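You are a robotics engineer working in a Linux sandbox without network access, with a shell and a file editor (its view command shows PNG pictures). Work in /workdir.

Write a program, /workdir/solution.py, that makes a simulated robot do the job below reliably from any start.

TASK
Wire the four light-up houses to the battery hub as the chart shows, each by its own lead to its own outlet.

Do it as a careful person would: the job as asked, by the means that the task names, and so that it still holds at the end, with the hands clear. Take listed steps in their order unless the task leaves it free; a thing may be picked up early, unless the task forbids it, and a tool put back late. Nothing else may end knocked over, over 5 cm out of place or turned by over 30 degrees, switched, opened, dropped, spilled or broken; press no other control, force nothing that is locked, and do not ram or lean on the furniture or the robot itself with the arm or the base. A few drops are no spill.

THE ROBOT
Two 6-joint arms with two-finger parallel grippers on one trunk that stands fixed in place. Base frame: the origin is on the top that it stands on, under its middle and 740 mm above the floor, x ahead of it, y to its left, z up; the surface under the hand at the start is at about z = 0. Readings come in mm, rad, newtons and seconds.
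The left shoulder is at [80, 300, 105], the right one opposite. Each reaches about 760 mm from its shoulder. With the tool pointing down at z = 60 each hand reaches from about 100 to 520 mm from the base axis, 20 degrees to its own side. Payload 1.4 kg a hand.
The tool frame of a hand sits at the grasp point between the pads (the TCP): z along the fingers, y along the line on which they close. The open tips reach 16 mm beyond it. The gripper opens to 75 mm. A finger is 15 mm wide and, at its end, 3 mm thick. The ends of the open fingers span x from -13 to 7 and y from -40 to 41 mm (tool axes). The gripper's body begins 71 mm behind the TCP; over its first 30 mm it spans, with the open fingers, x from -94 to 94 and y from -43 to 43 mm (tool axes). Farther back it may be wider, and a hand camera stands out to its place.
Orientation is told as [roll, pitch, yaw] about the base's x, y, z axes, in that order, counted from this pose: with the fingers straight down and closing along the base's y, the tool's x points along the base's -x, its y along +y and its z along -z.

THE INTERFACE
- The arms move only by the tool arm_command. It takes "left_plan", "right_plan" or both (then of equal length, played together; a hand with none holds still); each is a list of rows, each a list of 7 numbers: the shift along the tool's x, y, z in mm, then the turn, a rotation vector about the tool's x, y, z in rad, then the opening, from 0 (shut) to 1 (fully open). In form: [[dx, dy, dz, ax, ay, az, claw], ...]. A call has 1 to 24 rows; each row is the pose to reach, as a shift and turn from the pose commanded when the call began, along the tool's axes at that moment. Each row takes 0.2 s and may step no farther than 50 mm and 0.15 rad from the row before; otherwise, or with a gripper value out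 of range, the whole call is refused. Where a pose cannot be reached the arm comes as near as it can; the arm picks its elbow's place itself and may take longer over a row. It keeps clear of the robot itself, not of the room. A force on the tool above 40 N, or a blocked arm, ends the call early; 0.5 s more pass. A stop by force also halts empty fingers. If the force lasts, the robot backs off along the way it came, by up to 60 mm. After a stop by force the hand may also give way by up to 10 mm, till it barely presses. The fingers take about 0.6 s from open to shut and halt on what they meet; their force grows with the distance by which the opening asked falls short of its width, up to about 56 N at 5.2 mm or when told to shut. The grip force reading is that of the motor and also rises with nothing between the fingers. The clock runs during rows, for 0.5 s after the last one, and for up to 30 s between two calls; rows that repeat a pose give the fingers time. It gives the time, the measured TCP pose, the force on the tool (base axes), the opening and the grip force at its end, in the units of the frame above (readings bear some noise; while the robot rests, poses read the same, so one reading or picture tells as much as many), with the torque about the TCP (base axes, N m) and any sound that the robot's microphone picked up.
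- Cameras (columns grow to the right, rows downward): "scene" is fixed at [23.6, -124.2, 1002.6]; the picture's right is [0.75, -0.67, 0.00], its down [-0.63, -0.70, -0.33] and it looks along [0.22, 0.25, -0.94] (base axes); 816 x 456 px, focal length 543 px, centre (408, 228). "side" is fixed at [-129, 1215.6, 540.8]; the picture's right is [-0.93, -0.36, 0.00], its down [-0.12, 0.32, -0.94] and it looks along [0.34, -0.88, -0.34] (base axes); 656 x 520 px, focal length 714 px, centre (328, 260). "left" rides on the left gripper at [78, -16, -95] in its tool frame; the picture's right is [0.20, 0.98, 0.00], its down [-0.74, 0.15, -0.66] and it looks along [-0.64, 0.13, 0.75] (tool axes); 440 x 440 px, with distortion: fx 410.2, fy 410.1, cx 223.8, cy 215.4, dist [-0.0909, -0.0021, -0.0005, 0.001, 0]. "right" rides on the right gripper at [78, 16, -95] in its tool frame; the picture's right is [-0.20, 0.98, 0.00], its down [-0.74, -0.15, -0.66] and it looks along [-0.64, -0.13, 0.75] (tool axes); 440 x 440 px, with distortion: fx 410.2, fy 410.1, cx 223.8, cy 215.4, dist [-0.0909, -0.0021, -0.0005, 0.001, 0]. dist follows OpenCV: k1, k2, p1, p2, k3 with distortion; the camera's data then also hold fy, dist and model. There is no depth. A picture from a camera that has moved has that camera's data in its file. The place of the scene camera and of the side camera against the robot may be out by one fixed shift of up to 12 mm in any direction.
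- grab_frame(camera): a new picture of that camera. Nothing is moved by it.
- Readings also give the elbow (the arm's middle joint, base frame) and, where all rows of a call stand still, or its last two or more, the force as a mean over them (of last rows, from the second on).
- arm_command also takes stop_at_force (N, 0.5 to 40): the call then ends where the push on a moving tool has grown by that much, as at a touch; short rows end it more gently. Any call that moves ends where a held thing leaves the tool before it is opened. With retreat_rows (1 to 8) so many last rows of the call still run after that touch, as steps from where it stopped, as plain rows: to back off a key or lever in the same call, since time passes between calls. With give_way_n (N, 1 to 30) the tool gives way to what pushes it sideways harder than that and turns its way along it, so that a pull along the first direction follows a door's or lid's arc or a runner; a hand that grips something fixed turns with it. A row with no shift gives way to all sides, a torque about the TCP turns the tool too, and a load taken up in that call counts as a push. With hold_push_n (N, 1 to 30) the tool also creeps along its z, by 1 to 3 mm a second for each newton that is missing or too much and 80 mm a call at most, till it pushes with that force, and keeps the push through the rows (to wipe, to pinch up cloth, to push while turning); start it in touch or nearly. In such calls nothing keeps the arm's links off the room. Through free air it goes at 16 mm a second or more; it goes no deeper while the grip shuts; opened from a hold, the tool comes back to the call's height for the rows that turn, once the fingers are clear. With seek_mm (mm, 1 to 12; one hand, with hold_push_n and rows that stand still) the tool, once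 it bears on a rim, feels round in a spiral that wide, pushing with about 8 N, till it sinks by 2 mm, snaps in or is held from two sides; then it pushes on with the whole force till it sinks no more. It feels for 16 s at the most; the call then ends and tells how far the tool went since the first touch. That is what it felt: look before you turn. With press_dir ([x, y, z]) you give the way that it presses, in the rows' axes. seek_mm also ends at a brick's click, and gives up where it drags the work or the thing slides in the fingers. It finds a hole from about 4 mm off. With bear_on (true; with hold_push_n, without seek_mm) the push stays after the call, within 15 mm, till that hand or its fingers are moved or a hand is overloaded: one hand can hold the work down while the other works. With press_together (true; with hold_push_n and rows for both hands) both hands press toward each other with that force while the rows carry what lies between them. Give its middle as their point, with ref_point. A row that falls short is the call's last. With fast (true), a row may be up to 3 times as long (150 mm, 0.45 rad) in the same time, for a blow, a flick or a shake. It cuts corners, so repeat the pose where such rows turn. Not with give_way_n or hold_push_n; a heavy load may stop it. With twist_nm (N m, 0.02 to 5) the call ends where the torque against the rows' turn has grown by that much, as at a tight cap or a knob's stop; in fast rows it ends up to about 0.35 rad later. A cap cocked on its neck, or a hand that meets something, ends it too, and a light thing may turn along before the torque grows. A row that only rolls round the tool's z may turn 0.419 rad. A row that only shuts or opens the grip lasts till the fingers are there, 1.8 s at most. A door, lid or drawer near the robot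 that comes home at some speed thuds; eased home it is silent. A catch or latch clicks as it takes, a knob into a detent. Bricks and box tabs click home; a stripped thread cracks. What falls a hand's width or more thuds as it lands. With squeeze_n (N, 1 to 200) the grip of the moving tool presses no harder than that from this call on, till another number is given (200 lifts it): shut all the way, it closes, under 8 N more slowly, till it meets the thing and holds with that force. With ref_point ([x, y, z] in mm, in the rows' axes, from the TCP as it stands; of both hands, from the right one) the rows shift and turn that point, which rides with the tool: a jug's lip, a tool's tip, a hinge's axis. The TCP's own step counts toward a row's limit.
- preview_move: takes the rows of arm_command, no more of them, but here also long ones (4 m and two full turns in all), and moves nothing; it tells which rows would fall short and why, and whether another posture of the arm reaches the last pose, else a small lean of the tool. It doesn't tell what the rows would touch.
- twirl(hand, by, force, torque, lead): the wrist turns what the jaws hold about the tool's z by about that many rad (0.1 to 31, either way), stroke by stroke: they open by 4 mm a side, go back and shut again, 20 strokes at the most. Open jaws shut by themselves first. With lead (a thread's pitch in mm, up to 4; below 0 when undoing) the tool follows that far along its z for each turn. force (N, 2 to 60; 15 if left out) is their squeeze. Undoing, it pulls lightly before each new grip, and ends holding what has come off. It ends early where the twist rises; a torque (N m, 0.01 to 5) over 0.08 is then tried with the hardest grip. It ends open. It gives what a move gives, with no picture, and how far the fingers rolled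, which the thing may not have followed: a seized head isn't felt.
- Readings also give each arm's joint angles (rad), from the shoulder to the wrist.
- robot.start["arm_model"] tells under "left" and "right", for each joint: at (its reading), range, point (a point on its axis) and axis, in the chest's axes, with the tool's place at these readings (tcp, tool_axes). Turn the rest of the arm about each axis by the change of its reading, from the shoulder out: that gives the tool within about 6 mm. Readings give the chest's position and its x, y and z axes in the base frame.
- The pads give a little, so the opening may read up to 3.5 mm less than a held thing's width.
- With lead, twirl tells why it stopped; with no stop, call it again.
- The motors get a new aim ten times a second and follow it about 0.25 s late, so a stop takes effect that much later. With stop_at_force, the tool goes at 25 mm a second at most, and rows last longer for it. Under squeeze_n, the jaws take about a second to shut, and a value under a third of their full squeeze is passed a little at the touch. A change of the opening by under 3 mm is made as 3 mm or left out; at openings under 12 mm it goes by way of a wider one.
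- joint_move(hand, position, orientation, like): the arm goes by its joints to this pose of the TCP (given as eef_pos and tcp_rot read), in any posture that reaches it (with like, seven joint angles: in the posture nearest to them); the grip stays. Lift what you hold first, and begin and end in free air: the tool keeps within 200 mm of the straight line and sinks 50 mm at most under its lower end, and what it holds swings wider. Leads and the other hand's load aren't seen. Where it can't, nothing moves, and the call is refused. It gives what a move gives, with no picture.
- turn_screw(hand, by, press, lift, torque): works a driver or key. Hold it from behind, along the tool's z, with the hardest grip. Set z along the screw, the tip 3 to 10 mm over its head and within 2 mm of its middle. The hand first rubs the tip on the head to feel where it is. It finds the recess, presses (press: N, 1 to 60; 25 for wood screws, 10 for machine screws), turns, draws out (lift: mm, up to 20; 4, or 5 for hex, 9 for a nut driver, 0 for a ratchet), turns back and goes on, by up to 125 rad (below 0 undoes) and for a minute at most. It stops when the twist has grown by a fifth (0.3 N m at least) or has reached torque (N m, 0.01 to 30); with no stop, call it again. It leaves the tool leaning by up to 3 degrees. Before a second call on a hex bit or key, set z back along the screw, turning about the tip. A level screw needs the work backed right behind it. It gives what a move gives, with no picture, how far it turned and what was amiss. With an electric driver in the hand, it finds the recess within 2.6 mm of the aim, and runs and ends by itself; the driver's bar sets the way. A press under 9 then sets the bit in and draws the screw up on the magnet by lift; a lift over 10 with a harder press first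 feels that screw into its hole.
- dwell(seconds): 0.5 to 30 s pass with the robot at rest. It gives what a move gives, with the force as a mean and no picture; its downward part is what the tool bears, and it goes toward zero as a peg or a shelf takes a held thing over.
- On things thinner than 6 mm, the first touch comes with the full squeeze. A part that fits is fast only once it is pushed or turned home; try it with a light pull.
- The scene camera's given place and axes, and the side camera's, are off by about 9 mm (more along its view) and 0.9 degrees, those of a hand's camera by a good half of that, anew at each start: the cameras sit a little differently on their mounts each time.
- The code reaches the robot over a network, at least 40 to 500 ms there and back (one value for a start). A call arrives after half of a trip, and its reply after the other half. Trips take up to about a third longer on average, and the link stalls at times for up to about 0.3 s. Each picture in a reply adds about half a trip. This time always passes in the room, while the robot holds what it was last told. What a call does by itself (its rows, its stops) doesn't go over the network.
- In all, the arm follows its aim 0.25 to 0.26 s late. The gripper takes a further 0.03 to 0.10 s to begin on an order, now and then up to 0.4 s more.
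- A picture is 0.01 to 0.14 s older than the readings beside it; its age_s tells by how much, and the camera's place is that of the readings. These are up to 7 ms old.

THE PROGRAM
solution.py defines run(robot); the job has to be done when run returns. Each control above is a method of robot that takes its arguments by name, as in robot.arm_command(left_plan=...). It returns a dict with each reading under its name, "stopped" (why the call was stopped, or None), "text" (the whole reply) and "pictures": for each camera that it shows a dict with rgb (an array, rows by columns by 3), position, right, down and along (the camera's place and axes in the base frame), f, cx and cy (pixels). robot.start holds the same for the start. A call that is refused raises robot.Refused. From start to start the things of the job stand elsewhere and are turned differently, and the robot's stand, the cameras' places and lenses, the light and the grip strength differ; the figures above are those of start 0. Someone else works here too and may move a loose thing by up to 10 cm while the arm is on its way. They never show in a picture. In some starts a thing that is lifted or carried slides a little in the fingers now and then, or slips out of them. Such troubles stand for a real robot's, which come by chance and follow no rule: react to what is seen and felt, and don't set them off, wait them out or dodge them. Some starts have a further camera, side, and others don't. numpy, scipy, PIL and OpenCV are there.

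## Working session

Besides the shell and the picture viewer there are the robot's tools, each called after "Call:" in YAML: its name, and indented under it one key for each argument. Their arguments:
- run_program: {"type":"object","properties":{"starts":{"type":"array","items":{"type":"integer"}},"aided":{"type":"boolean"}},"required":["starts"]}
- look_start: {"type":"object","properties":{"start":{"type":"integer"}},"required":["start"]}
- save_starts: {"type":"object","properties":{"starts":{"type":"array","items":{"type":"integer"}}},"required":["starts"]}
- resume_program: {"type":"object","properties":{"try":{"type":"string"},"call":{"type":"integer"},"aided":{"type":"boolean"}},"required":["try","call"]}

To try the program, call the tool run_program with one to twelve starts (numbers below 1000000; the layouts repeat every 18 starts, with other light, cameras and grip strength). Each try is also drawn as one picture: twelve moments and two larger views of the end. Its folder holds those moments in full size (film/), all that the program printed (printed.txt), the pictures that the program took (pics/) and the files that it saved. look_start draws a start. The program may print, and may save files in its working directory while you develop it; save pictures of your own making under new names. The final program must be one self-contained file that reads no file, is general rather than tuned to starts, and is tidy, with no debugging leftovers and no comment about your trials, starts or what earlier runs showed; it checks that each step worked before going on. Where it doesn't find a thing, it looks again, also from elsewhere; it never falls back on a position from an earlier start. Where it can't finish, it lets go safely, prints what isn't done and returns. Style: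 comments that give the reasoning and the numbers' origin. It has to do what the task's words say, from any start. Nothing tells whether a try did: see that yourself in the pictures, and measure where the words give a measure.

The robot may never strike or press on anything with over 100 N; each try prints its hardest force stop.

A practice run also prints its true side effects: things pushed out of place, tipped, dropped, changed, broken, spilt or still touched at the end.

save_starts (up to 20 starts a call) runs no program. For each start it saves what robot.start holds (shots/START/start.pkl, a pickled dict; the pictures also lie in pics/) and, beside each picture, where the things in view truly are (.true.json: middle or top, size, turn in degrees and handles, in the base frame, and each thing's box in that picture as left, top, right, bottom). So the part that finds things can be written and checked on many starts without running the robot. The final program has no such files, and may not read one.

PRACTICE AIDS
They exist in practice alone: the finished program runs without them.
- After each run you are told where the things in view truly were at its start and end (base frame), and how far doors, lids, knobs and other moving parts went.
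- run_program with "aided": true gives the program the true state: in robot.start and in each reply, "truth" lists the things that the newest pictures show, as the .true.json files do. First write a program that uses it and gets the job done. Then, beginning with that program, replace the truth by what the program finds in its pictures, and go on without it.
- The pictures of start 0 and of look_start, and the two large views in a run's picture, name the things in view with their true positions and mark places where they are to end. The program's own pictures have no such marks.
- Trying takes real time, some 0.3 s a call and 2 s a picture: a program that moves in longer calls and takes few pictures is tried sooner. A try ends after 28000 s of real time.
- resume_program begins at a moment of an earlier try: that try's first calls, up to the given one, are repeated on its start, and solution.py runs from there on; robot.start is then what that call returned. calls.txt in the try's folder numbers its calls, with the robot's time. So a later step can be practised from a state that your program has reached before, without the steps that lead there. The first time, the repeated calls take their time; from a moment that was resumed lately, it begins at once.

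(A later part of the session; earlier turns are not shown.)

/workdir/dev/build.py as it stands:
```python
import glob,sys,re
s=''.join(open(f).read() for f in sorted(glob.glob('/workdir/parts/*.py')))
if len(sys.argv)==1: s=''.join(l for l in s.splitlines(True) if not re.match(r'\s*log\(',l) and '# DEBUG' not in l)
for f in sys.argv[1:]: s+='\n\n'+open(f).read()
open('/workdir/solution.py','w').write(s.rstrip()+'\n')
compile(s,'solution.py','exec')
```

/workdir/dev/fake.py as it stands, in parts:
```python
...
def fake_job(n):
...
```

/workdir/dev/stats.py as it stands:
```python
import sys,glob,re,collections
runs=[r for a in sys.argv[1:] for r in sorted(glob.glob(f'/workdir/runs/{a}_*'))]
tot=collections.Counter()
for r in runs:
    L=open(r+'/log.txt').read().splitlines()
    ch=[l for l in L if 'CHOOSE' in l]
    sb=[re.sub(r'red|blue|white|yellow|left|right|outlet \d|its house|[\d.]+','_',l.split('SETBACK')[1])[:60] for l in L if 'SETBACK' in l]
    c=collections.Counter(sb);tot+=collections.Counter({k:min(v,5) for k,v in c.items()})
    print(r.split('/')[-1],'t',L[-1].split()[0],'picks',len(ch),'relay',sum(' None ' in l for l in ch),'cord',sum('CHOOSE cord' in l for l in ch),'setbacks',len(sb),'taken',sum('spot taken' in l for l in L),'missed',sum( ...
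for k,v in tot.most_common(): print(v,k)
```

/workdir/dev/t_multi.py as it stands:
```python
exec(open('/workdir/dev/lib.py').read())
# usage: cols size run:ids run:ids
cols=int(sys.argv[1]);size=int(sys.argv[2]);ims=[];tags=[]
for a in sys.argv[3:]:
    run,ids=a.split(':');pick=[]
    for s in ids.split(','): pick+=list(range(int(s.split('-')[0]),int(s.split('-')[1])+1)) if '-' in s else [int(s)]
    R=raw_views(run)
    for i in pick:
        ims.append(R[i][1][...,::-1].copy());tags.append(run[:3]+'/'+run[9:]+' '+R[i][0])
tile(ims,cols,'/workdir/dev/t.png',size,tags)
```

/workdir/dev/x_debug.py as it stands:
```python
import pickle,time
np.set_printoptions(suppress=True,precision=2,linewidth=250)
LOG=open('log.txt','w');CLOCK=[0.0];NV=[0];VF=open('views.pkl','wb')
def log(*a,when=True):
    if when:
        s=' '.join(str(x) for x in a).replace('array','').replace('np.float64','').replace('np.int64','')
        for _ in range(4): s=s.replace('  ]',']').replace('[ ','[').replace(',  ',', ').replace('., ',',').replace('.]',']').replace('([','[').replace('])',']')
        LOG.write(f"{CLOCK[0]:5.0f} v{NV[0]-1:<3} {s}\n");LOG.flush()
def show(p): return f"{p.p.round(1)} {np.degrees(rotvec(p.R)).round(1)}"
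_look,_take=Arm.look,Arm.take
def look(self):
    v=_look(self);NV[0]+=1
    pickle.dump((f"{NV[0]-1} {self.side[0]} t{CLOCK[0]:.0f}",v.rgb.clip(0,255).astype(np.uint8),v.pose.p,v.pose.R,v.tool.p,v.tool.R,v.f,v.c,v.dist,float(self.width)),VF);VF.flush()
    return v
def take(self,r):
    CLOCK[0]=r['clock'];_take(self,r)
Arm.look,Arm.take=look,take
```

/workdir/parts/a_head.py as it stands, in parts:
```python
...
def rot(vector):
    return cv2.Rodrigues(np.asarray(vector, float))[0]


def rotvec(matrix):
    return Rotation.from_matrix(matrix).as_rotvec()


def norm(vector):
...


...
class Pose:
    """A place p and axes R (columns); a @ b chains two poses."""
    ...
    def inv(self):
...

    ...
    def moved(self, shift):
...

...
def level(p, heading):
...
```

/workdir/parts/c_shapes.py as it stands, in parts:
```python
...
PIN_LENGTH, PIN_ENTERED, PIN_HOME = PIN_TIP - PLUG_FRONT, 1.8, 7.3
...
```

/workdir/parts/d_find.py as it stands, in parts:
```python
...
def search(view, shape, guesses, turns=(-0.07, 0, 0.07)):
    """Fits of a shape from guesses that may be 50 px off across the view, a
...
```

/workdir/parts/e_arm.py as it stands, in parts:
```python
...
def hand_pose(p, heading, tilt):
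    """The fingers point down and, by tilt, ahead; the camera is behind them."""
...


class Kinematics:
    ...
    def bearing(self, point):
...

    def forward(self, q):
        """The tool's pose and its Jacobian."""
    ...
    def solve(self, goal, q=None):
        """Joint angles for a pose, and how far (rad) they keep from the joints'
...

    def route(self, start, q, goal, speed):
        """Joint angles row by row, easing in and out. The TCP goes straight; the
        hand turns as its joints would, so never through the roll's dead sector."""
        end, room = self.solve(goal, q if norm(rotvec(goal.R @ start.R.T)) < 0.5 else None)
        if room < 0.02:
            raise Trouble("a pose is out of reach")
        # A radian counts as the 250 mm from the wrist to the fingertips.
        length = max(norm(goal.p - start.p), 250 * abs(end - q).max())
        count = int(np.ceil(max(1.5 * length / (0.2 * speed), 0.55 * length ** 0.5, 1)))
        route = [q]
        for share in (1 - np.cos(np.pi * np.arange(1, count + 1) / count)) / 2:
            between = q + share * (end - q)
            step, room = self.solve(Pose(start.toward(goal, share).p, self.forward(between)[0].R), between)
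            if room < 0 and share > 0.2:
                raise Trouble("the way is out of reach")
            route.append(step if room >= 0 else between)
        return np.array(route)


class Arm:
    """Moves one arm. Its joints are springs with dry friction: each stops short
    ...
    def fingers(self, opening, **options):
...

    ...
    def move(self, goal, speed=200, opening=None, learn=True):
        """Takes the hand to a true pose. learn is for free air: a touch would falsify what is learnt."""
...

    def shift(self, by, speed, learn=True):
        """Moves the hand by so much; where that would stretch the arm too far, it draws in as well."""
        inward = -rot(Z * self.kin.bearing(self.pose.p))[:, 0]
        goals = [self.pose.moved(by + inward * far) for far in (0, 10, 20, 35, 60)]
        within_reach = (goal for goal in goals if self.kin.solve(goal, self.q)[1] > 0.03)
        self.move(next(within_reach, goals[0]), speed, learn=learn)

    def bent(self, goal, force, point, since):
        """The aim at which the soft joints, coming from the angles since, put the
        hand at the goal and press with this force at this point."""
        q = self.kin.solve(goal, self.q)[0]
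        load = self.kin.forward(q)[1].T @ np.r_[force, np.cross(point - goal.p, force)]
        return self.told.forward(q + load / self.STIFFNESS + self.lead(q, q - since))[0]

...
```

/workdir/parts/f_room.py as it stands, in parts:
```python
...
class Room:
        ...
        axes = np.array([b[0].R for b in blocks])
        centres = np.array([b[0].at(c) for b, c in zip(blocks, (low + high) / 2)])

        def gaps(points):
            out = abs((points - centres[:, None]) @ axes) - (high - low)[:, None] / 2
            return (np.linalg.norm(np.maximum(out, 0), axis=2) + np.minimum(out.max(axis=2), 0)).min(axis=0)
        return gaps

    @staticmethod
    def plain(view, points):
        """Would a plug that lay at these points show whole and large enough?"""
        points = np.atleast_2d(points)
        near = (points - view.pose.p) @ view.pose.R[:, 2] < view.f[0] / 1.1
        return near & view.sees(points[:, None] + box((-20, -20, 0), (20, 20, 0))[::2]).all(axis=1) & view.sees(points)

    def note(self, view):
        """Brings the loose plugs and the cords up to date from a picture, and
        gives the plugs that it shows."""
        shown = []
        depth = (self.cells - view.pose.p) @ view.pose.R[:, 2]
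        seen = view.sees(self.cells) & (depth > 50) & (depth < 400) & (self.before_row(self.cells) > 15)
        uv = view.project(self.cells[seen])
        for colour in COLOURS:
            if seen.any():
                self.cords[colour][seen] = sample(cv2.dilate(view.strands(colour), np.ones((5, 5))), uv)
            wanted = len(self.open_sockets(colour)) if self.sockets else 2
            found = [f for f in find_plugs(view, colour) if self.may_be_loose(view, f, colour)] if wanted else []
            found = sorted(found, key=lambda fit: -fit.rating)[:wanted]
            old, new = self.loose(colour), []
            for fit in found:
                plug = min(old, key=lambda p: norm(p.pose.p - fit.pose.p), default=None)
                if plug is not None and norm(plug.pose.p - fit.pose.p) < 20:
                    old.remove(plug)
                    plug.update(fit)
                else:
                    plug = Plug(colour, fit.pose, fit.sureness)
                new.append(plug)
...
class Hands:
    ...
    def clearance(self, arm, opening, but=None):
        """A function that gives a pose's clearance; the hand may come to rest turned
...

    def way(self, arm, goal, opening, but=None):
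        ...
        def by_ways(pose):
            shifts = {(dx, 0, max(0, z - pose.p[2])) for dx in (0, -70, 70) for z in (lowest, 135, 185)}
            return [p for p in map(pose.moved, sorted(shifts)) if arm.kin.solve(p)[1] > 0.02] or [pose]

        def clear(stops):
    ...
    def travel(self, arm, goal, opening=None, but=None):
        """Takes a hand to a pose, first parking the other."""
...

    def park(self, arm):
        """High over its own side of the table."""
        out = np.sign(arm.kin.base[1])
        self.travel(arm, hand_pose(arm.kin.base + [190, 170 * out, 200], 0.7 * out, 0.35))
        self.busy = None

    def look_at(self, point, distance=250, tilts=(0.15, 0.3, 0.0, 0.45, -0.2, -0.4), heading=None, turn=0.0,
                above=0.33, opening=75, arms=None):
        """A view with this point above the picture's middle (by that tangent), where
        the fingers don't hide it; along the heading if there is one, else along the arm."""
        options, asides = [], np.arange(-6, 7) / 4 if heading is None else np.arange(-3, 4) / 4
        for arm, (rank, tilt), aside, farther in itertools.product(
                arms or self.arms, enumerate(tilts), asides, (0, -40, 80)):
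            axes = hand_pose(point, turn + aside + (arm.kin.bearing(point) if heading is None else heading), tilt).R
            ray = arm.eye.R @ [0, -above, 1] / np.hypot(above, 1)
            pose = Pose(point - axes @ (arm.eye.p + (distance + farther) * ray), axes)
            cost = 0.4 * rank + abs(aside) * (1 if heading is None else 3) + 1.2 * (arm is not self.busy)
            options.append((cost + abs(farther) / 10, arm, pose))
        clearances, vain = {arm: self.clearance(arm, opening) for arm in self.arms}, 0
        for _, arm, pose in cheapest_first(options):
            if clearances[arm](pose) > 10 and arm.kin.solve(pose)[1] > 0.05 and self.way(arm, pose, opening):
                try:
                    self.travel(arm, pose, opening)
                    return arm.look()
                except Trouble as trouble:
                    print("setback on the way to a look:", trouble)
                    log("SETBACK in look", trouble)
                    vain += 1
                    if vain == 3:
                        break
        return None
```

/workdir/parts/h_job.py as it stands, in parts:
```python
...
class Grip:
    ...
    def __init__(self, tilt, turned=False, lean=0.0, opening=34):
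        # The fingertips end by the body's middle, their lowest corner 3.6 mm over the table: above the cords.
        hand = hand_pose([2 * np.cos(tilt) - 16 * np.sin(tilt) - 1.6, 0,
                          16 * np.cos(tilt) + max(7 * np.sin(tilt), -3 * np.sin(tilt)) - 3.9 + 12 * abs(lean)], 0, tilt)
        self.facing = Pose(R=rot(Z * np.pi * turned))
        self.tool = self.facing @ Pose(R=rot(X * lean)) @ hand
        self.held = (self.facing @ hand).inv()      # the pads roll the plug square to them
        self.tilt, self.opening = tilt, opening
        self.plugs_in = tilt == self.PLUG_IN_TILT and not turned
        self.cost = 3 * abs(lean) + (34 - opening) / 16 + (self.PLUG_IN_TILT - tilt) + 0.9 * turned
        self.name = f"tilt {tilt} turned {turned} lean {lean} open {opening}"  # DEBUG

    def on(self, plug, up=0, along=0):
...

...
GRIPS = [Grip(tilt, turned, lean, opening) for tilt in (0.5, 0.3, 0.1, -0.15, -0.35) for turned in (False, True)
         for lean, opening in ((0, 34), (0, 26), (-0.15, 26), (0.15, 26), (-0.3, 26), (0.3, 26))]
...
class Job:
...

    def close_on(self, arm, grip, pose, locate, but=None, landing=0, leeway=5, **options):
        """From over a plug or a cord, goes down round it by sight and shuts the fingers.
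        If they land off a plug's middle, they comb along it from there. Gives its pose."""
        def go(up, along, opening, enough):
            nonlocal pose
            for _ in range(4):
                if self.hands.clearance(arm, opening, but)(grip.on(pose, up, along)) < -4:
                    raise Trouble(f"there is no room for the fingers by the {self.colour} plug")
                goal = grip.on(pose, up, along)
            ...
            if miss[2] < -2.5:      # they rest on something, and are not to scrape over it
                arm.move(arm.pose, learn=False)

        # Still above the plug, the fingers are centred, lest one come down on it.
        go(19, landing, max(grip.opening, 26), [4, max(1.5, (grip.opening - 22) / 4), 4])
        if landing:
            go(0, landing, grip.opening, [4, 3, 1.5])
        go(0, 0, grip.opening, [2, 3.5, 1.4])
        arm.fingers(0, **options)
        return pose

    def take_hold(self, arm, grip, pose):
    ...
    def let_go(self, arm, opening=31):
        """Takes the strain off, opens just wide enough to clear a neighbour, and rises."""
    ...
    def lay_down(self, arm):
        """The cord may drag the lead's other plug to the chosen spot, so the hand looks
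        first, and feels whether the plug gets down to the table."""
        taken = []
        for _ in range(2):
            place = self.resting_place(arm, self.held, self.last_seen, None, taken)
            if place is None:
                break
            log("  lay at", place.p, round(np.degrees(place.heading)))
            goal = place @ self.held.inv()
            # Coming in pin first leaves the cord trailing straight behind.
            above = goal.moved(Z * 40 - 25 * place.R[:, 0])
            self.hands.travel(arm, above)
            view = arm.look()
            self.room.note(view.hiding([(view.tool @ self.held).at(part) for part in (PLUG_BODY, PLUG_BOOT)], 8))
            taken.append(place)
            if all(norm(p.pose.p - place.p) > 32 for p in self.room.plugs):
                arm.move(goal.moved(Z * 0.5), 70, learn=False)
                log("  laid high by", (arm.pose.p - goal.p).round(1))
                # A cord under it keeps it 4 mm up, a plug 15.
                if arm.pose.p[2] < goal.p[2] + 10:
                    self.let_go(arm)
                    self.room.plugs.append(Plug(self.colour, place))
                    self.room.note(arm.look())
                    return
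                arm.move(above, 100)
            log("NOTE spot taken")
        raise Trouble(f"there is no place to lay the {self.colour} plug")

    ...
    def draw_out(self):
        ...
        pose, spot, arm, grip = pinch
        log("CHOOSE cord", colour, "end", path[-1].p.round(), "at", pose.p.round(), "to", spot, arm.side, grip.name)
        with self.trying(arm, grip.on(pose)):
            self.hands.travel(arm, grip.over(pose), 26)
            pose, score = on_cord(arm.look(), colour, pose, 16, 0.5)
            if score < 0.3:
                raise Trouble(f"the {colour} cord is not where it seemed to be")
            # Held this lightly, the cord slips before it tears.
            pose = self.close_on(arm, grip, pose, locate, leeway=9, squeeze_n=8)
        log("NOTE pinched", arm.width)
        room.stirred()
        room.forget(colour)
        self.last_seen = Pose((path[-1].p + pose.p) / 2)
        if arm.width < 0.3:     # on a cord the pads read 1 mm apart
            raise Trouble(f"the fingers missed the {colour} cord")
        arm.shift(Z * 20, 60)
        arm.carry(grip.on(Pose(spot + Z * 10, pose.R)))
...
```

View /workdir/dev/t.png

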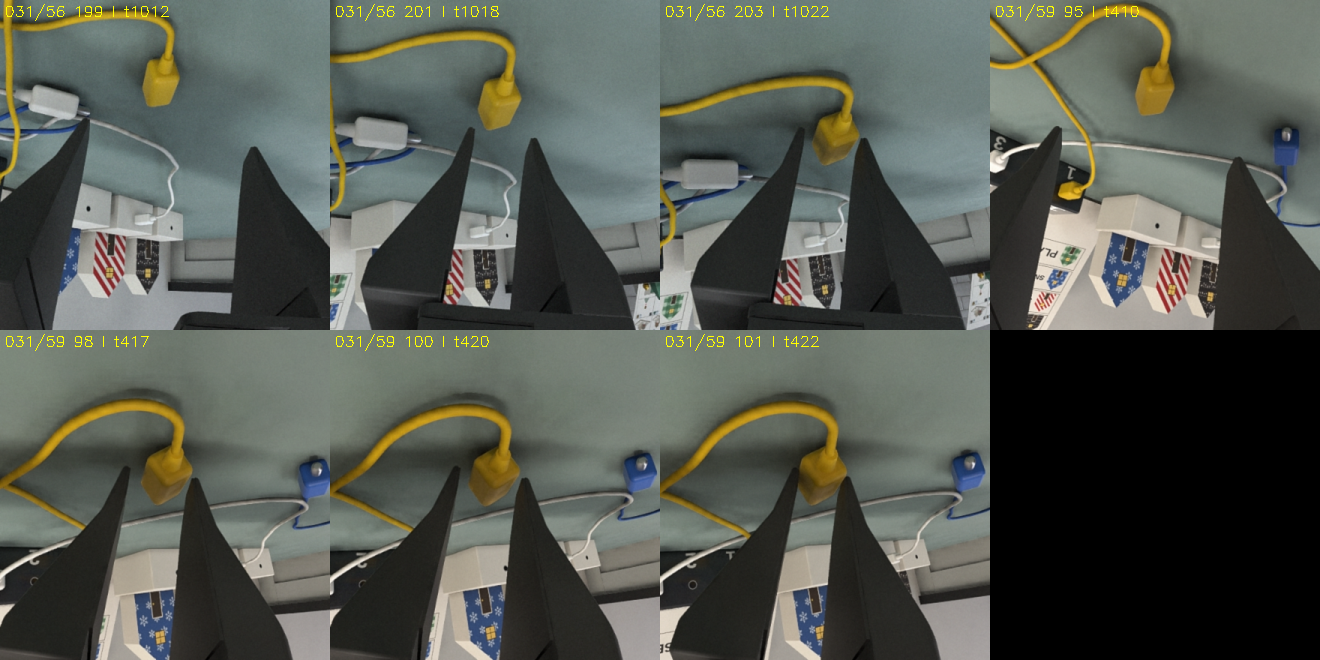

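```bash
cd /workdir && cat > dev/t_grips.py <<'E'
import glob,re,collections,sys
C=collections.defaultdict(collections.Counter)
for f in sorted(sum((glob.glob(f'runs/{r}_*/log.txt') for r in sys.argv[1:]),[])):
    cur=None
    for l in open(f):
        m=re.search(r'CHOOSE (?!cord).*tilt (\S+) turned (\S+) lean (\S+) open',l)
        if 'CHOOSE' in l:
            if cur: C[cur]['ok']+=1
            cur=(m[1],m[2][0],abs(float(m[3]))) if m else None
        elif 'SETBACK' in l and cur and 'in look' not in l:
            t=l.split('SETBACK')[1]
            k=next((k for k in ('no longer','another grip','lies over','not held','not get down','passed its limit','out of reach','hangs','holds the','did not find','askew','no place','held up','no clear','no room','not home') if k in t),t.strip()[:25])
            C[cur][k]+=1;cur=None
    if cur: C[cur]['ok']+=1
for k in sorted(C): print(k,dict(C[k].most_common()))
E
python3 dev/t_grips.py 025 027 028 030 031; grep -B6 "passed its limit" runs/028_start44/log.txt | cut -c1-150; grep -B30 "passed its limit" runs/028_start44/log.txt | grep CHOOSE
```

```text
('-0.15', 'F', 0.0) {'ok': 5, 'no longer': 2}
('-0.15', 'T', 0.0) {'ok': 4}
('-0.35', 'F', 0.0) {'ok': 4, 'not held': 1, 'holds the': 1, 'another grip': 1, 'hangs': 1}
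('-0.35', 'T', 0.0) {'ok': 2}
('0.1', 'F', 0.0) {'ok': 21, 'no longer': 4, 'another grip': 1, 'holds the': 1}
('0.1', 'F', 0.15) {'no hand can get at the ye': 1, 'ok': 1}
('0.1', 'F', 0.3) {'ok': 1}
('0.1', 'T', 0.0) {'ok': 6, 'another grip': 1}
('0.1', 'T', 0.15) {'ok': 3, 'another grip': 1}
('0.1', 'T', 0.3) {'not get down': 1}
('0.3', 'F', 0.0) {'ok': 23, 'another grip': 6, 'no longer': 5, 'not get down': 1}
('0.3', 'F', 0.15) {'ok': 3, 'not get down': 1}
('0.3', 'F', 0.3) {'ok': 1}
('0.3', 'T', 0.0) {'ok': 11, 'no longer': 2, 'not held': 1, 'holds the': 1}
('0.3', 'T', 0.15) {'ok': 3, 'another grip': 1}
('0.3', 'T', 0.3) {'ok': 1}
('0.5', 'F', 0.0) {'ok': 467, 'no longer': 115, 'lies over': 25, 'held up': 13, 'hangs': 12, 'another grip': 11, 'not get down': 10, 'holds the': 6, 'out of reach': 2, 'no hand can get at the bl': 2, 'not home': 2, 'not held': 2, 'askew': 1, 'did not find': 1, 'no place': 1, 'a socket could not be mad': 1}
('0.5', 'F', 0.15) {'ok': 38, 'no longer': 8, 'lies over': 5, 'held up': 4, 'not get down': 3, 'not home': 3, 'another grip': 3, 'hangs': 2, 'not held': 2, 'holds the': 1, 'no clear': 1, 'no hand can get at the bl': 1, 'did not find': 1}
('0.5', 'F', 0.3) {'ok': 15, 'held up': 5, 'no longer': 3, 'not get down': 2, 'passed its limit': 2, 'lies over': 1, 'not home': 1, 'another grip': 1, 'not held': 1}
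('0.5', 'T', 0.0) {'ok': 10, 'no longer': 4, 'another grip': 3, 'no hand can get at the wh': 1, 'no clear': 1, 'lies over': 1}
('0.5', 'T', 0.15) {'ok': 2}
('0.5', 'T', 0.3) {'lies over': 1}
  642 v179      fit [195.8 -17.6   9.1] 54 0.97 74
  642 v179    down 0.0 0 miss [-1.1  0.8 -4.4] [-0.3  0.4  0.2]
  644 v180      fit [195.5 -17.8   8.8] 54 0.97 75
  644 v180    down 0.0 0 miss [-1.5  0.5 -4.3] [-0.3  0.6  0.1]
  645 v181      fit [195.8 -17.6   8.6] 54 0.97 75
  645 v181    down 0.0 0 miss [-1.7  0.5 -4.4] [-0.4  0.7  0. ]
  646 v181 SETBACK the right arm was held up: stopped in row 1 (right hand): the force on the tool passed its limit at 44 N (the readings are from aft
  625 v172 CHOOSE yellow [199. -27.   9] 65 right tilt 0.5 turned False lean 0.3 open 26 None 8.7
```

```bash
cd /workdir && cat > dev/e1.py <<'E'
import sys;sys.path.insert(0,'/workdir/dev');from ed import ed
ed('e','''    def route(self, start, q, goal, speed):
''','''    def eased(self, goal, q):
        """The goal, with the hand turned as far as needed to keep the wrist's joints off their ends."""
        for _ in range(8):
            q, room = self.solve(goal, q)
            kept = np.r_[q[:3], np.clip(q[3:], self.range[3:, 0] + 0.08, self.range[3:, 1] - 0.08)]
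            if room > 0.04 or (kept == q).all():
                break
            goal = Pose(goal.p, self.forward(kept)[0].R)
        return goal

    def route(self, start, q, goal, speed):
''',
('''    def shift(self, by, speed''','''    def bent('''),'''    def shift(self, by, speed, learn=True):
        """Moves the hand by so much. At the edge of its reach it also turns, draws in,
        or goes toward the place straight ahead of its base."""
        inward = -rot(Z * self.kin.bearing(self.pose.p))[:, 0]
        homeward = level(self.pose.p, self.kin.bearing(self.pose.p + self.pose.p - self.kin.base - X * 270)).R[:, 0]
        goals = (self.kin.eased(self.pose.moved(by + way * far), self.q)
                 for way in (inward, homeward) for far in (0, 10, 20, 35, 60))
        within_reach = (goal for goal in goals if self.kin.solve(goal, self.q)[1] > 0.03)
        self.move(next(within_reach, self.pose.moved(by)), speed, learn=learn)

''')
ed('e','''        homeward = level(self.pose.p, self.kin.bearing(self.pose.p + self.pose.p - self.kin.base - X * 270)).R[:, 0]
''','''        homeward = (self.kin.base + X * 270 - self.pose.p) * [1, 1, 0]
''','''for way in (inward, homeward) for far''','''for way in (inward, homeward / max(norm(homeward), 1)) for far''')
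ed('f','''            return [p for p in map(pose.moved, sorted(shifts)) if arm.kin.solve(p)[1] > 0.02] or [pose]
''','''            poses = [p for p in map(pose.moved, sorted(shifts)) if arm.kin.solve(p)[1] > 0.02]
            if all(p.p[2] < 130 for p in poses):       # near the wrist's end, the hand rises only if it turns
                poses.append(arm.kin.eased(pose.moved(Z * max(0, 135 - pose.p[2])), None))
            return poses + [pose] * (len(poses) == 1)
''')
ed('e','''    def eased(self, goal, q):''','''    def eased(self, goal, q=None):''')
ed('f','''max(0, 135 - pose.p[2])), None))''','''max(0, 135 - pose.p[2]))))''')
ed('h','''        self.tilt, self.opening = tilt, opening
''','''        self.tilt, self.lean, self.opening = tilt, lean, opening
''',
'''        arm.fingers(0, **options)
        return pose
''','''        if abs(grip.lean) > 0.2:
            # Shut hard, leaning fingers would wedge the plug against the table; so it is lifted a little first.
            arm.fingers(0, squeeze_n=15)
            held = arm.pose.inv() @ pose
            arm.shift(Z * 5, 40, False)
            pose = arm.pose @ held
            log("   gentle", arm.width)
        arm.fingers(0, squeeze_n=squeeze)
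        return pose
''','''landing=0, leeway=5, **options):''','''landing=0, leeway=5, squeeze=200):''',
'''leeway=9, squeeze_n=8)''','''leeway=9, squeeze=8)''')
E
python3 dev/e1.py && cat > dev/t_escape.py <<'E'
import sys;sys.path.insert(0,'dev')
from fake import *
def log(*a,**k): pass
TURN=[]
def ideal(self,goal,speed=200,opening=None,learn=True):
    r=self.kin.route(self.pose,self.q,goal,speed);TURN.append(norm(rotvec(goal.R@self.pose.R.T)));self.q=r[-1];self.opening=self.width=self.opening if opening is None else opening
Arm.move=ideal
rng=np.random.default_rng(int(sys.argv[1]));t=time.time();n=bad=noway=0
for lay in (5,14):
  job=fake_job(lay);h=job.hands;room=job.room;room.plugs=[];k=0
  while k<150:
    a=h.arms[rng.integers(2)];g=GRIPS[rng.integers(len(GRIPS))]
    plug=level([rng.uniform(100,410),rng.uniform(*room.span),7.5],rng.uniform(-3.2,3.2))
    q,m=a.kin.solve(g.on(plug))
    if not 0.0<m<0.2 or h.clearance(a,26)(g.on(plug))<-1: continue
    k+=1;a.q=q;a.opening=a.width=31;p0=a.pose
    try: a.shift(Z*48-35*a.pose.R[:,2]*[1,1,0],100)
    except Trouble as e: bad+=1;print('STUCK',a.side,plug.p.round(),q,e);continue
    o=np.sign(a.kin.base[1])
    if not h.way(a,hand_pose(a.kin.base+[190,170*o,200],.7*o,.35),31): noway+=1;print('noway',a.side,a.pose.p.round(),a.q,round(h.clearance(a,31)(a.pose)))
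print('stuck',bad,'noway',noway,'turn pct',np.percentile(TURN,[50,90,99,100]),round(time.time()-t),'s')
E
python3 dev/t_escape.py 0 | tail -n 25
```

```text
noway left [145. -64.  71.] [1.38 0.69 1.13 1.48 1.84 0.85] -19
noway right [172. 137.  68.] [ 1.38  0.74  1.03  1.38  1.47 -1.58] 40
noway right [360. 165.  72.] [1.08 0.98 0.62 1.28 2.09 1.66] 56
noway right [328. 153.  69.] [1.1  0.97 0.62 1.27 2.   0.98] 83
noway right [150. 107.  70.] [1.33 0.79 0.95 1.49 1.73 1.04] 42
noway right [123. 145.  68.] [1.37 0.73 1.04 1.37 1.67 1.56] 23
noway right [270. 218.  69.] [1.22 1.05 0.5  1.16 1.82 0.49] 59
stuck 0 noway 7 turn pct [0.   0.24 1.35 1.59] 34 s
```

```bash
cd /workdir && cat > dev/e2.py <<'E'
import sys;sys.path.insert(0,'/workdir/dev');from ed import ed
ed('e',('''    def eased(self''','''    def route('''),'''    def homeward(self, point):
        """The level direction from a point to the middle of the arm's reach."""
        way = (self.base + X * 270 - point) * [1, 1, 0]
        return way / max(norm(way), 1)

    def eased(self, goal, q=None):
        """The goal, with the hand turned a little if that keeps the wrist's joints off their ends."""
        pose = goal
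        for _ in range(8):
            q, room = self.solve(pose, q)
            if room > 0.04:
                return pose if norm(rotvec(pose.R @ goal.R.T)) < 0.5 else goal
            wrist = np.clip(q[3:], self.range[3:, 0] + 0.08, self.range[3:, 1] - 0.08)
            if (wrist == q[3:]).all():
                break
            pose = Pose(goal.p, self.forward(np.r_[q[:3], wrist])[0].R)
        return goal

''',
('''    def shift(self, by, speed''','''    def bent('''),'''    def shift(self, by, speed, learn=True):
        """Moves the hand by so much; at the edge of its reach it also turns, or draws in."""
        inward = -rot(Z * self.kin.bearing(self.pose.p))[:, 0]
        goals = (self.kin.eased(self.pose.moved(by + way * far), self.q)
                 for way in (inward, self.kin.homeward(self.pose.p)) for far in (0, 10, 20, 35, 60))
        within_reach = (goal for goal in goals if self.kin.solve(goal, self.q)[1] > 0.03)
        self.move(next(within_reach, self.pose.moved(by)), speed, learn=learn)

''')
ed('f',('''            if all(p.p[2] < 130''','''        def clear('''),'''            if sum(p.p[2] > 130 for p in poses) < 3:        # at the edge of its reach, it has to turn or draw in
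                high = pose.moved(Z * max(0, 135 - pose.p[2]))
                poses = (poses or [pose]) + [arm.kin.eased(high.moved(far * arm.kin.homeward(high.p))) for far in (0, 90)]
            return poses

''')
E
python3 dev/e2.py && python3 dev/t_escape.py 0 | tail -n 12 && python3 dev/t_escape.py 1 | tail -n 12
```

```text
noway right [150. 107.  70.] [1.33 0.79 0.95 1.49 1.73 1.04] 42
stuck 0 noway 1 turn pct [0.   0.21 0.32 0.38] 34 s
noway right [147.  89.  69.] [1.37 0.5  1.39 1.25 1.87 1.59] 16
noway right [206.  38.  69.] [ 1.39  0.68  1.25  1.49  1.84 -1.16] 45
noway right [125.  32.  68.] [1.29 0.62 1.3  1.41 1.46 0.3 ] 5
stuck 0 noway 3 turn pct [0.   0.22 0.33 0.39] 34 s
```

```bash
cd /workdir && cat > dev/t_way.py <<'E'
import sys;sys.path.insert(0,'dev')
from fake import *
def log(*a,**k): pass
for lay in (5,14):
  job=fake_job(lay);h=job.hands;job.room.plugs=[];a=h.arms[1];a.width=a.opening=31
  for q in ([1.33,0.79,0.95,1.49,1.73,1.04],[1.37,0.5,1.39,1.25,1.87,1.59],[1.39,0.68,1.25,1.49,1.84,-1.16],[1.29,0.62,1.3,1.41,1.46,0.3]):
    a.q=np.array(q);goal=hand_pose(a.kin.base+[190,-170,200],-.7,.35);cl=h.clearance(a,31)
    print(lay,a.pose.p.round(),round(cl(a.pose)),h.way(a,goal,31) is not None)
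    high=a.pose.moved(Z*(135-a.pose.p[2]))
    for far in (0,90):
        s=a.kin.eased(high.moved(far*a.kin.homeward(high.p)))
        try:
            r=a.kin.route(a.pose,a.q,s,200);t=f"{min(cl(a.kin.forward(x)[0]) for x in r):.0f}"
            for g in (hand_pose(a.kin.base+[270,0,150],0,.3),goal):
                try: r2=a.kin.route(s,r[-1],g,200);t+=f" then {min(cl(a.kin.forward(x)[0]) for x in r2):.0f}"
                except Trouble as e: t+=' then '+str(e)
        except Trouble as e: t=str(e)
        print('   ',far,a.kin.solve(s),t)
E
python3 dev/t_way.py
```

```text
5 [148. 106.  67.] 42 True
    0 (array([1.33, 1.  , 0.27, 1.96, 1.73, 1.04]), np.float64(-0.42214218036574147)) a pose is out of reach
    90 (array([1.19, 0.38, 1.31, 1.43, 1.74, 0.89]), np.float64(0.1085624422304663)) 1 then 15 then 15
5 [146.  90.  71.] 14 True
    0 (array([1.37, 0.45, 1.21, 1.42, 1.87, 1.59]), np.float64(0.0500000385456143)) 10 then 10 then -4
    90 (array([1.21, 0.21, 1.53, 1.35, 1.87, 1.42]), np.float64(0.18714828342498846)) 8 then 11 then 11
5 [206.  37.  70.] 45 True
    0 (array([ 1.39,  0.68,  0.99,  1.75,  1.84, -1.16]), np.float64(-0.2144764385471878)) a pose is out of reach
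    90 (array([ 1.26,  0.27,  1.58,  1.45,  1.87, -1.3 ]), np.float64(0.08366408342243137)) 2 then 4 then 4
5 [124.  34.  67.] 7 True
    0 (array([1.29, 0.38, 1.33, 1.38, 1.46, 0.3 ]), np.float64(0.13001422363488624)) -0 then -0 then -1
    90 (array([1.1 , 0.27, 1.5 , 1.46, 1.5 , 0.11]), np.float64(0.080519727887443)) 7 then 21 then 45
14 [148. 106.  67.] 41 False
    0 (array([1.33, 0.26, 1.52, 0.95, 1.73, 1.04]), np.float64(0.09000103541536042)) -3 then -20 then -28
    90 (array([1.19, 0.39, 1.31, 1.43, 1.74, 0.89]), np.float64(0.10838498930512563)) -3 then 9 then 10
14 [146.  90.  71.] 15 True
    0 (array([1.37, 0.45, 1.21, 1.42, 1.87, 1.59]), np.float64(0.05000004008117376)) 10 then 5 then -9
    90 (array([1.21, 0.21, 1.53, 1.35, 1.87, 1.42]), np.float64(0.1877781875377944)) 3 then 5 then 5
14 [206.  37.  70.] 45 False
    0 (array([ 1.39,  0.68,  0.99,  1.75,  1.84, -1.16]), np.float64(-0.21374316981601926)) a pose is out of reach
    90 (array([ 1.26,  0.27,  1.58,  1.45,  1.87, -1.3 ]), np.float64(0.08357087736257118)) -7 then 4 then 4
14 [124.  34.  67.] 4 False
    0 (array([1.29, 0.38, 1.33, 1.39, 1.46, 0.3 ]), np.float64(0.1300160402890147)) -3 then -3 then -4
    90 (array([1.1 , 0.27, 1.5 , 1.46, 1.5 , 0.11]), np.float64(0.08051129925299283)) -6 then 5 then 5
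```

```bash
cd /workdir && cat > dev/e3.py <<'E'
import sys;sys.path.insert(0,'/workdir/dev');from ed import ed
ed('f',('''    def park(self''','''    def look_at('''),'''    @staticmethod
    def waiting(arm):
        """High over its own side of the table."""
        out = np.sign(arm.kin.base[1])
        return hand_pose(arm.kin.base + [190, 170 * out, 200], 0.7 * out, 0.35)

    def uncorner(self, arm):
        """Between the stand and the ends of its reach a hand may have no way on. Up and
        homeward lies only the robot itself, which the arm keeps clear of."""
        for _ in range(3):
            if self.way(arm, self.waiting(arm), arm.opening):
                return
            log("NOTE cornered", arm.side, arm.pose.p.round(), arm.q)
            arm.shift(Z * 25 + 50 * arm.kin.homeward(arm.pose.p), 100)

    def park(self, arm):
        self.uncorner(arm)
        self.travel(arm, self.waiting(arm))
        self.busy = None

''')
ed('h','''            self.let_go(arm)

    def move_one_plug''','''            self.let_go(arm)
        if arm:
            self.hands.uncorner(arm)

    def move_one_plug''')
E
python3 dev/e3.py && python3 - <<'E'
s=open('/workdir/dev/t_escape.py').read()
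s=s.replace("    o=np.sign(a.kin.base[1])\n","    o=np.sign(a.kin.base[1])\n    try: h.uncorner(a)\n    except Trouble as e: print('UNCORNER',e)\n")
open('/workdir/dev/t_escape.py','w').write(s)
E
(python3 dev/t_escape.py 0 | tail -n 6 & python3 dev/t_escape.py 1 | tail -n 6; wait; python3 dev/t_escape.py 2 | tail -n 6 & python3 dev/t_escape.py 3 | tail -n 6; wait); python3 dev/lint.py x
```

```text
stuck 0 noway 0 turn pct [0.   0.21 0.32 0.38] 53 s
stuck 0 noway 0 turn pct [0.   0.22 0.33 0.39] 55 s
stuck 0 noway 0 turn pct [0.   0.22 0.37 0.44] 54 s
stuck 0 noway 0 turn pct [0.   0.22 0.31 0.36] 56 s
attr never read set()
2211 lines; >120: 1 max 122
1340 122                 poses = (poses or [pose]) + [arm.kin.eased(high.moved(far * arm.kin.homeward(high.p))) for far in (0, 90)]
```

```bash
cd /workdir && python3 dev/stats.py 031; grep -n "CHOOSE\|SETBACK\|NOTE missed\|NOTE hang\|NOTE pinch\|inspect" runs/031_start58/log.txt | cut -d: -f2- | cut -c1-125 | tail -n 62
```

```text
031_start52 t 1062 picks 25 relay 13 cord 1 setbacks 5 taken 0 missed 0 hang 2 all eight plugs are home
031_start53 t 1303 picks 28 relay 6 cord 3 setbacks 14 taken 0 missed 1 hang 1 all eight plugs are home
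031_start54 t 1037 picks 24 relay 13 cord 1 setbacks 6 taken 0 missed 1 hang 1 all eight plugs are home
031_start55 t 1042 picks 16 relay 6 cord 0 setbacks 2 taken 0 missed 1 hang 1 all eight plugs are home
031_start56 t 1098 picks 27 relay 14 cord 4 setbacks 36 taken 0 missed 1 hang 0 not done: red lead to outlet 4, red lead
031_start57 t 1232 picks 22 relay 11 cord 0 setbacks 5 taken 1 missed 1 hang 1 all eight plugs are home
031_start58 t 1645 picks 38 relay 11 cord 7 setbacks 22 taken 0 missed 6 hang 5 all eight plugs are home
031_start59 t 483 picks 9 relay 5 cord 0 setbacks 26 taken 0 missed 0 hang 0 not done: blue lead to outlet 2, blue le
031_start60 t 1166 picks 29 relay 12 cord 3 setbacks 8 taken 1 missed 1 hang 0 all eight plugs are home
031_start61 t 791 picks 16 relay 7 cord 0 setbacks 2 taken 0 missed 1 hang 0 all eight plugs are home
031_start62 t 843 picks 17 relay 5 cord 0 setbacks 5 taken 0 missed 2 hang 2 all eight plugs are home
031_start63 t 766 picks 18 relay 7 cord 1 setbacks 5 taken 0 missed 0 hang 1 all eight plugs are home
34  the _ plug is no longer where it was
17  the _ lead lies over its own plug
10  a pose is out of reach
8  the _ plug needs another grip
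6  another cord hangs on the _ plug
6  the fingers do not get down by the _ lead
5  a cord holds the _ hand back
4  the _ plug is not held well: the fingers are _ mm apart
3  the fingers missed the _ cord
1  the _ cord is not where it seemed to be
1  the _ arm was held up: stopped in row _ (_ hand): the force
1  the _ plug did not find _
  874 v213 CHOOSE red [256. 142.  10] 62 left tilt 0.3 turned True lean 0 open 34 None 5.4
  879 v214 SETBACK the red plug is no longer where it was
  886 v215 CHOOSE red [257. 143.  10] 64 left tilt 0.1 turned False lean 0 open 34 None 5.2
  906 v221 NOTE hanging {'white'} 6
  925 v222 SETBACK a cord holds the left hand back
  936 v224 CHOOSE red [236. 141.   9] 35 left tilt 0.5 turned False lean 0 open 34 its house 2.5
  952 v230 NOTE hanging {'white'} 6
  986 v243   inspect red its house [1.3  0.5 -0.3] [2.7  0.4 -0.1] support 0.99 105 inside 1.0
  986 v243 CHOOSE blue [206. 220.  10] -86 left tilt 0.5 turned False lean 0 open 34 outlet 2 2.4
 1040 v258   inspect blue outlet 2 [-0.1  0.4  0.3] [0.4  0.  -1.4] support 1.0 103 inside 1.0
 1040 v258 CHOOSE blue [178. 167.  10] -102 left tilt 0.5 turned False lean 0 open 34 None 4.6
 1049 v259 SETBACK the blue plug is no longer where it was
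 1056 v260 CHOOSE blue [326.  55.   7] 102 right tilt 0.5 turned False lean 0 open 34 its house 1.4
 1070 v261 SETBACK the blue lead lies over its own plug
 1081 v264 CHOOSE cord blue end [414.  41.   3] at [293.  71.   3] to [180.  -20.    7.5] left tilt 0.1 turned False lean 0 o
 1106 v270 NOTE pinched 2.8
 1124 v272 CHOOSE blue [236. -19.   7] 117 right tilt 0.5 turned False lean 0 open 34 its house 3.6
 1138 v273 SETBACK the blue lead lies over its own plug
 1156 v278 CHOOSE cord blue end [268. -41.   3] at [205.   7.   3] to [180.  140.    7.5] left tilt 0.3 turned False lean 0 o
 1180 v285 NOTE pinched 2.5
 1200 v287 CHOOSE blue [241. 105.   8] 93 right tilt 0.5 turned False lean 0.15 open 26 its house 4.0
 1214 v288 SETBACK the blue lead lies over its own plug
 1214 v288 CHOOSE blue [240. 108.   8] 93 right tilt 0.5 turned False lean 0 open 26 its house 3.1
 1228 v295 SETBACK the fingers do not get down by the blue lead
 1235 v296 CHOOSE blue [246.  92.   7] 92 right tilt 0.5 turned False lean 0.15 open 26 its house 5.3
 1238 v297 SETBACK the blue lead lies over its own plug
 1238 v297 CHOOSE blue [248.  92.   9] 91 right tilt 0.5 turned False lean 0 open 34 its house 5.0
 1252 v304 SETBACK the fingers do not get down by the blue lead
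 1259 v305 CHOOSE blue [254.  66.   8] 108 right tilt 0.5 turned False lean 0 open 34 its house 1.9
 1264 v306 SETBACK the blue lead lies over its own plug
 1280 v311 CHOOSE cord blue end [277.  29.   3] at [232.  89.   3] to [180.  160.    7.5] left tilt 0.3 turned False lean 0 o
 1304 v317 NOTE pinched 3.0
 1320 v319 CHOOSE blue [238. 126.   9] 86 right tilt 0.5 turned False lean 0 open 34 its house 4.4
 1337 v320 SETBACK the blue lead lies over its own plug
 1348 v323 CHOOSE cord blue end [239.  95.   3] at [208. 159.   3] to [280.  240.    7.5] left tilt 0.1 turned False lean 0 o
 1374 v329 NOTE pinched 3.0
 1392 v331 CHOOSE cord blue end [272. 144.   3] at [288. 128.   3] to [180.  -20.    7.5] left tilt 0.1 turned False lean 0 o
 1409 v337 NOTE pinched 3.2
 1417 v337 SETBACK a cord holds the left hand back
 1426 v338 CHOOSE blue [226.  86.   7] 97 right tilt 0.5 turned False lean -0.15 open 26 its house 5.2
 1475 v351 NOTE missed [1.5 -0.2  0.3]
 1490 v359 NOTE missed [1.8 -0.2  0.2]
 1499 v363 NOTE missed [1.5 -0.2  0.2]
 1513 v371 NOTE missed [-0.4  4.   0.4]
 1523 v376 NOTE missed [1.5 -0.2  0.2]
 1533 v380 NOTE missed [1.7 -0.2  0.3]
 1535 v380 SETBACK the blue plug did not find its house
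 1555 v383 CHOOSE blue [183. -18.   8] 100 right tilt 0.5 turned False lean -0.15 open 26 its house 4.0
 1603 v401   inspect blue its house [0.8 -0.2 -0.4] [-0.6  1.  -0.5] support 0.88 88 inside 1.0
 1606 v402   inspect blue its house [-0.7 -0.1 -0.3] [-3.   0.3 -1.2] support 1.0 82 inside 1.0
 1609 v403   inspect blue outlet 2 [-0.5 -0.6  0.3] [2.6 0.1 1.6] support 1.0 79 inside 1.0
 1609 v403   inspect red outlet 4 [-0.   0.3 -0. ] [0.  -0.2 -0.6] support 1.0 75 inside 1.0
 1609 v403   inspect white outlet 3 [-0.4  0.7 -0.2] [1.3 -0.4 -1.8] support 1.0 78 inside 1.0
 1609 v403   inspect yellow outlet 1 [-0.3 -0.1  0.1] [-0.5 -0.1  0.1] support 1.0 83 inside 1.0
 1618 v404   inspect red its house [0.2  0.3 -0.3] [2.9 0.5 0.5] support 0.99 82 inside 1.0
 1620 v405   inspect white its house [-1.2 -0.1 -0.2] [-1.   0.4  0.9] support 1.0 82 inside 1.0
 1623 v406   inspect white its house [-0.8 -0.1  0.1] [-1.6 -0.   0.7] support 1.0 101 inside 1.0
 1625 v407   inspect white its house [-1.  -0.2  0.4] [-1.5 -0.6  0.7] support 0.9 117 inside 1.0
 1626 v408   inspect white its house [-1.1 -0.4  0.6] [-1.2 -0.2  0.8] support 0.77 111 inside 0.97
 1636 v412   inspect white its house [0.3 0.2 0.3] [0.3  0.1 -0.2] support 1.0 104 inside 1.0
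 1639 v413   inspect white its house [-0.1  0.2 -0.3] [0.6 0.7 0.1] support 1.0 84 inside 1.0
 1641 v414   inspect yellow its house [0.   0.1 -0.2] [1.9 0.3 0.7] support 1.0 84 inside 1.0
```

```bash
cd /workdir && python3 - <<'E'
import glob,re
import numpy as np
for f in sorted(sum((glob.glob(f'runs/{r}_*/log.txt') for r in ('025','027','028','030','031')),[])):
    o=[]
    for l in open(f):
        if 'NOTE missed' in l:
            v=np.array([float(x) for x in re.findall(r'-?\d+\.?\d*',l.split('missed')[1])])
            o.append(f"{v[0]:.1f}/{np.hypot(v[1],v[2]):.1f}")
    if o: print(f.split('/')[1][:3]+'/'+f.split('/')[1][9:],' '.join(o),end=' | ')
E
echo; python3 dev/t_multi.py 4 330 031_start58:261,273,288,304,320,351,371,402
```

```text
025/26 0.4/3.8 | 025/29 1.5/3.5 | 025/33 -5.7/8.5 0.0/4.1 | 025/38 0.7/3.5 | 027/12 1.0/4.2 | 027/16 -5.6/2.5 0.3/2.3 0.3/2.1 0.3/1.3 -0.2/1.3 | 027/3 1.8/0.9 -1.0/2.8 | 027/4 1.2/3.4 | 027/6 -4.7/3.4 | 027/7 1.5/3.6 | 028/14 0.9/5.6 1.1/3.5 | 028/40 1.4/3.8 | 028/44 -0.5/3.7 1.4/3.5 | 030/40 1.5/3.3 | 030/45 1.2/3.4 | 030/46 0.3/3.8 0.6/6.1 | 030/48 0.7/4.0 1.4/3.2 0.7/3.9 | 030/50 -0.3/4.4 0.3/6.6 | 031/53 1.6/3.7 | 031/54 0.1/3.8 | 031/55 0.2/4.2 | 031/56 1.9/3.7 | 031/57 -0.1/3.5 | 031/58 1.5/0.4 1.8/0.3 1.5/0.3 -0.4/4.0 1.5/0.3 1.7/0.4 | 031/60 0.4/5.0 | 031/61 1.0/4.5 | 031/62 0.7/4.1 1.5/6.3 | 
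```

View /workdir/dev/t.png

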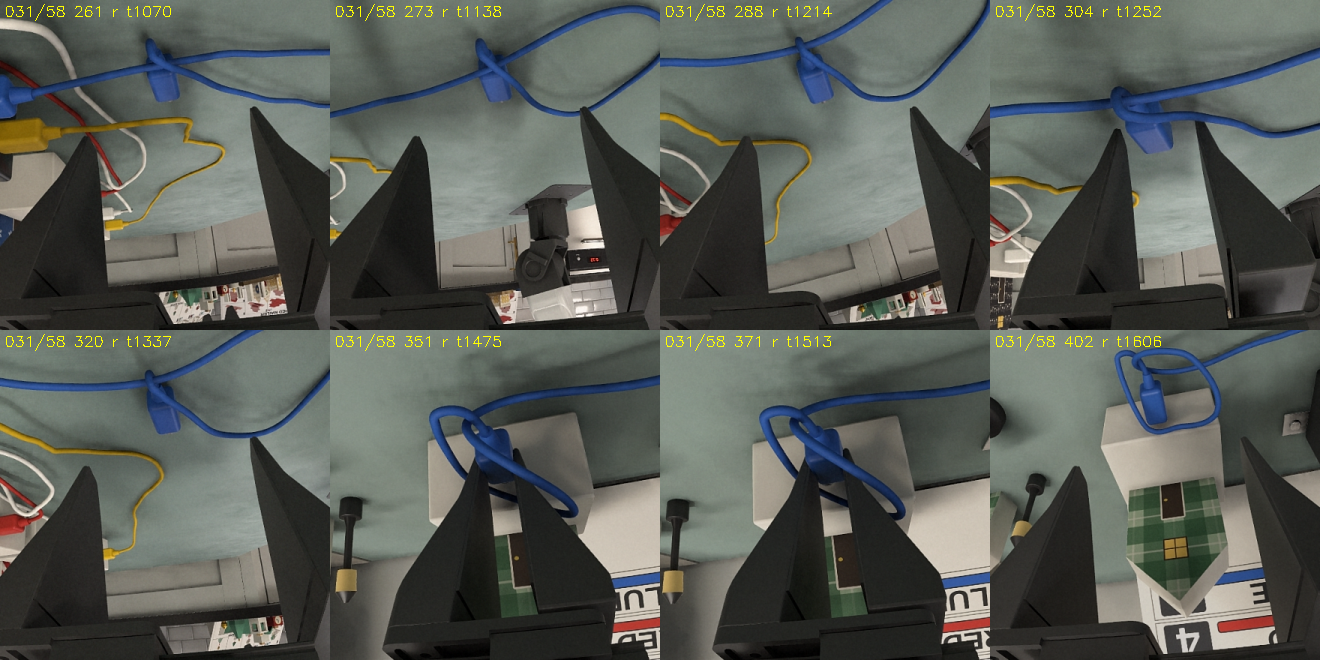

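```bash
cd /workdir && cat > dev/e4.py <<'E'
import sys;sys.path.insert(0,'/workdir/dev');from ed import ed
ed('f','''                poses = (poses or [pose]) + [arm.kin.eased(high.moved(far * arm.kin.homeward(high.p))) for far in (0, 90)]
''','''                drawn_in = high.moved(90 * arm.kin.homeward(high.p))
                poses = (poses or [pose]) + [arm.kin.eased(high), arm.kin.eased(drawn_in)]
''')
ed('h','''            if tip[0] > PIN_ENTERED and norm(tip[1:]) < 2.5:
''','''            # On the face beside the socket the pin reads 3 mm aside or more. A taut cord lets it sink less far.
            if norm(tip[1:]) < 2.5 and tip[0] > (PIN_ENTERED if norm(tip[1:]) > 1 else 1):
''')
E
python3 dev/e4.py && python3 dev/lint.py x && python3 dev/build.py dev/x_debug.py
```

```text
attr never read set()
2213 lines; >120: 0 max 120
```

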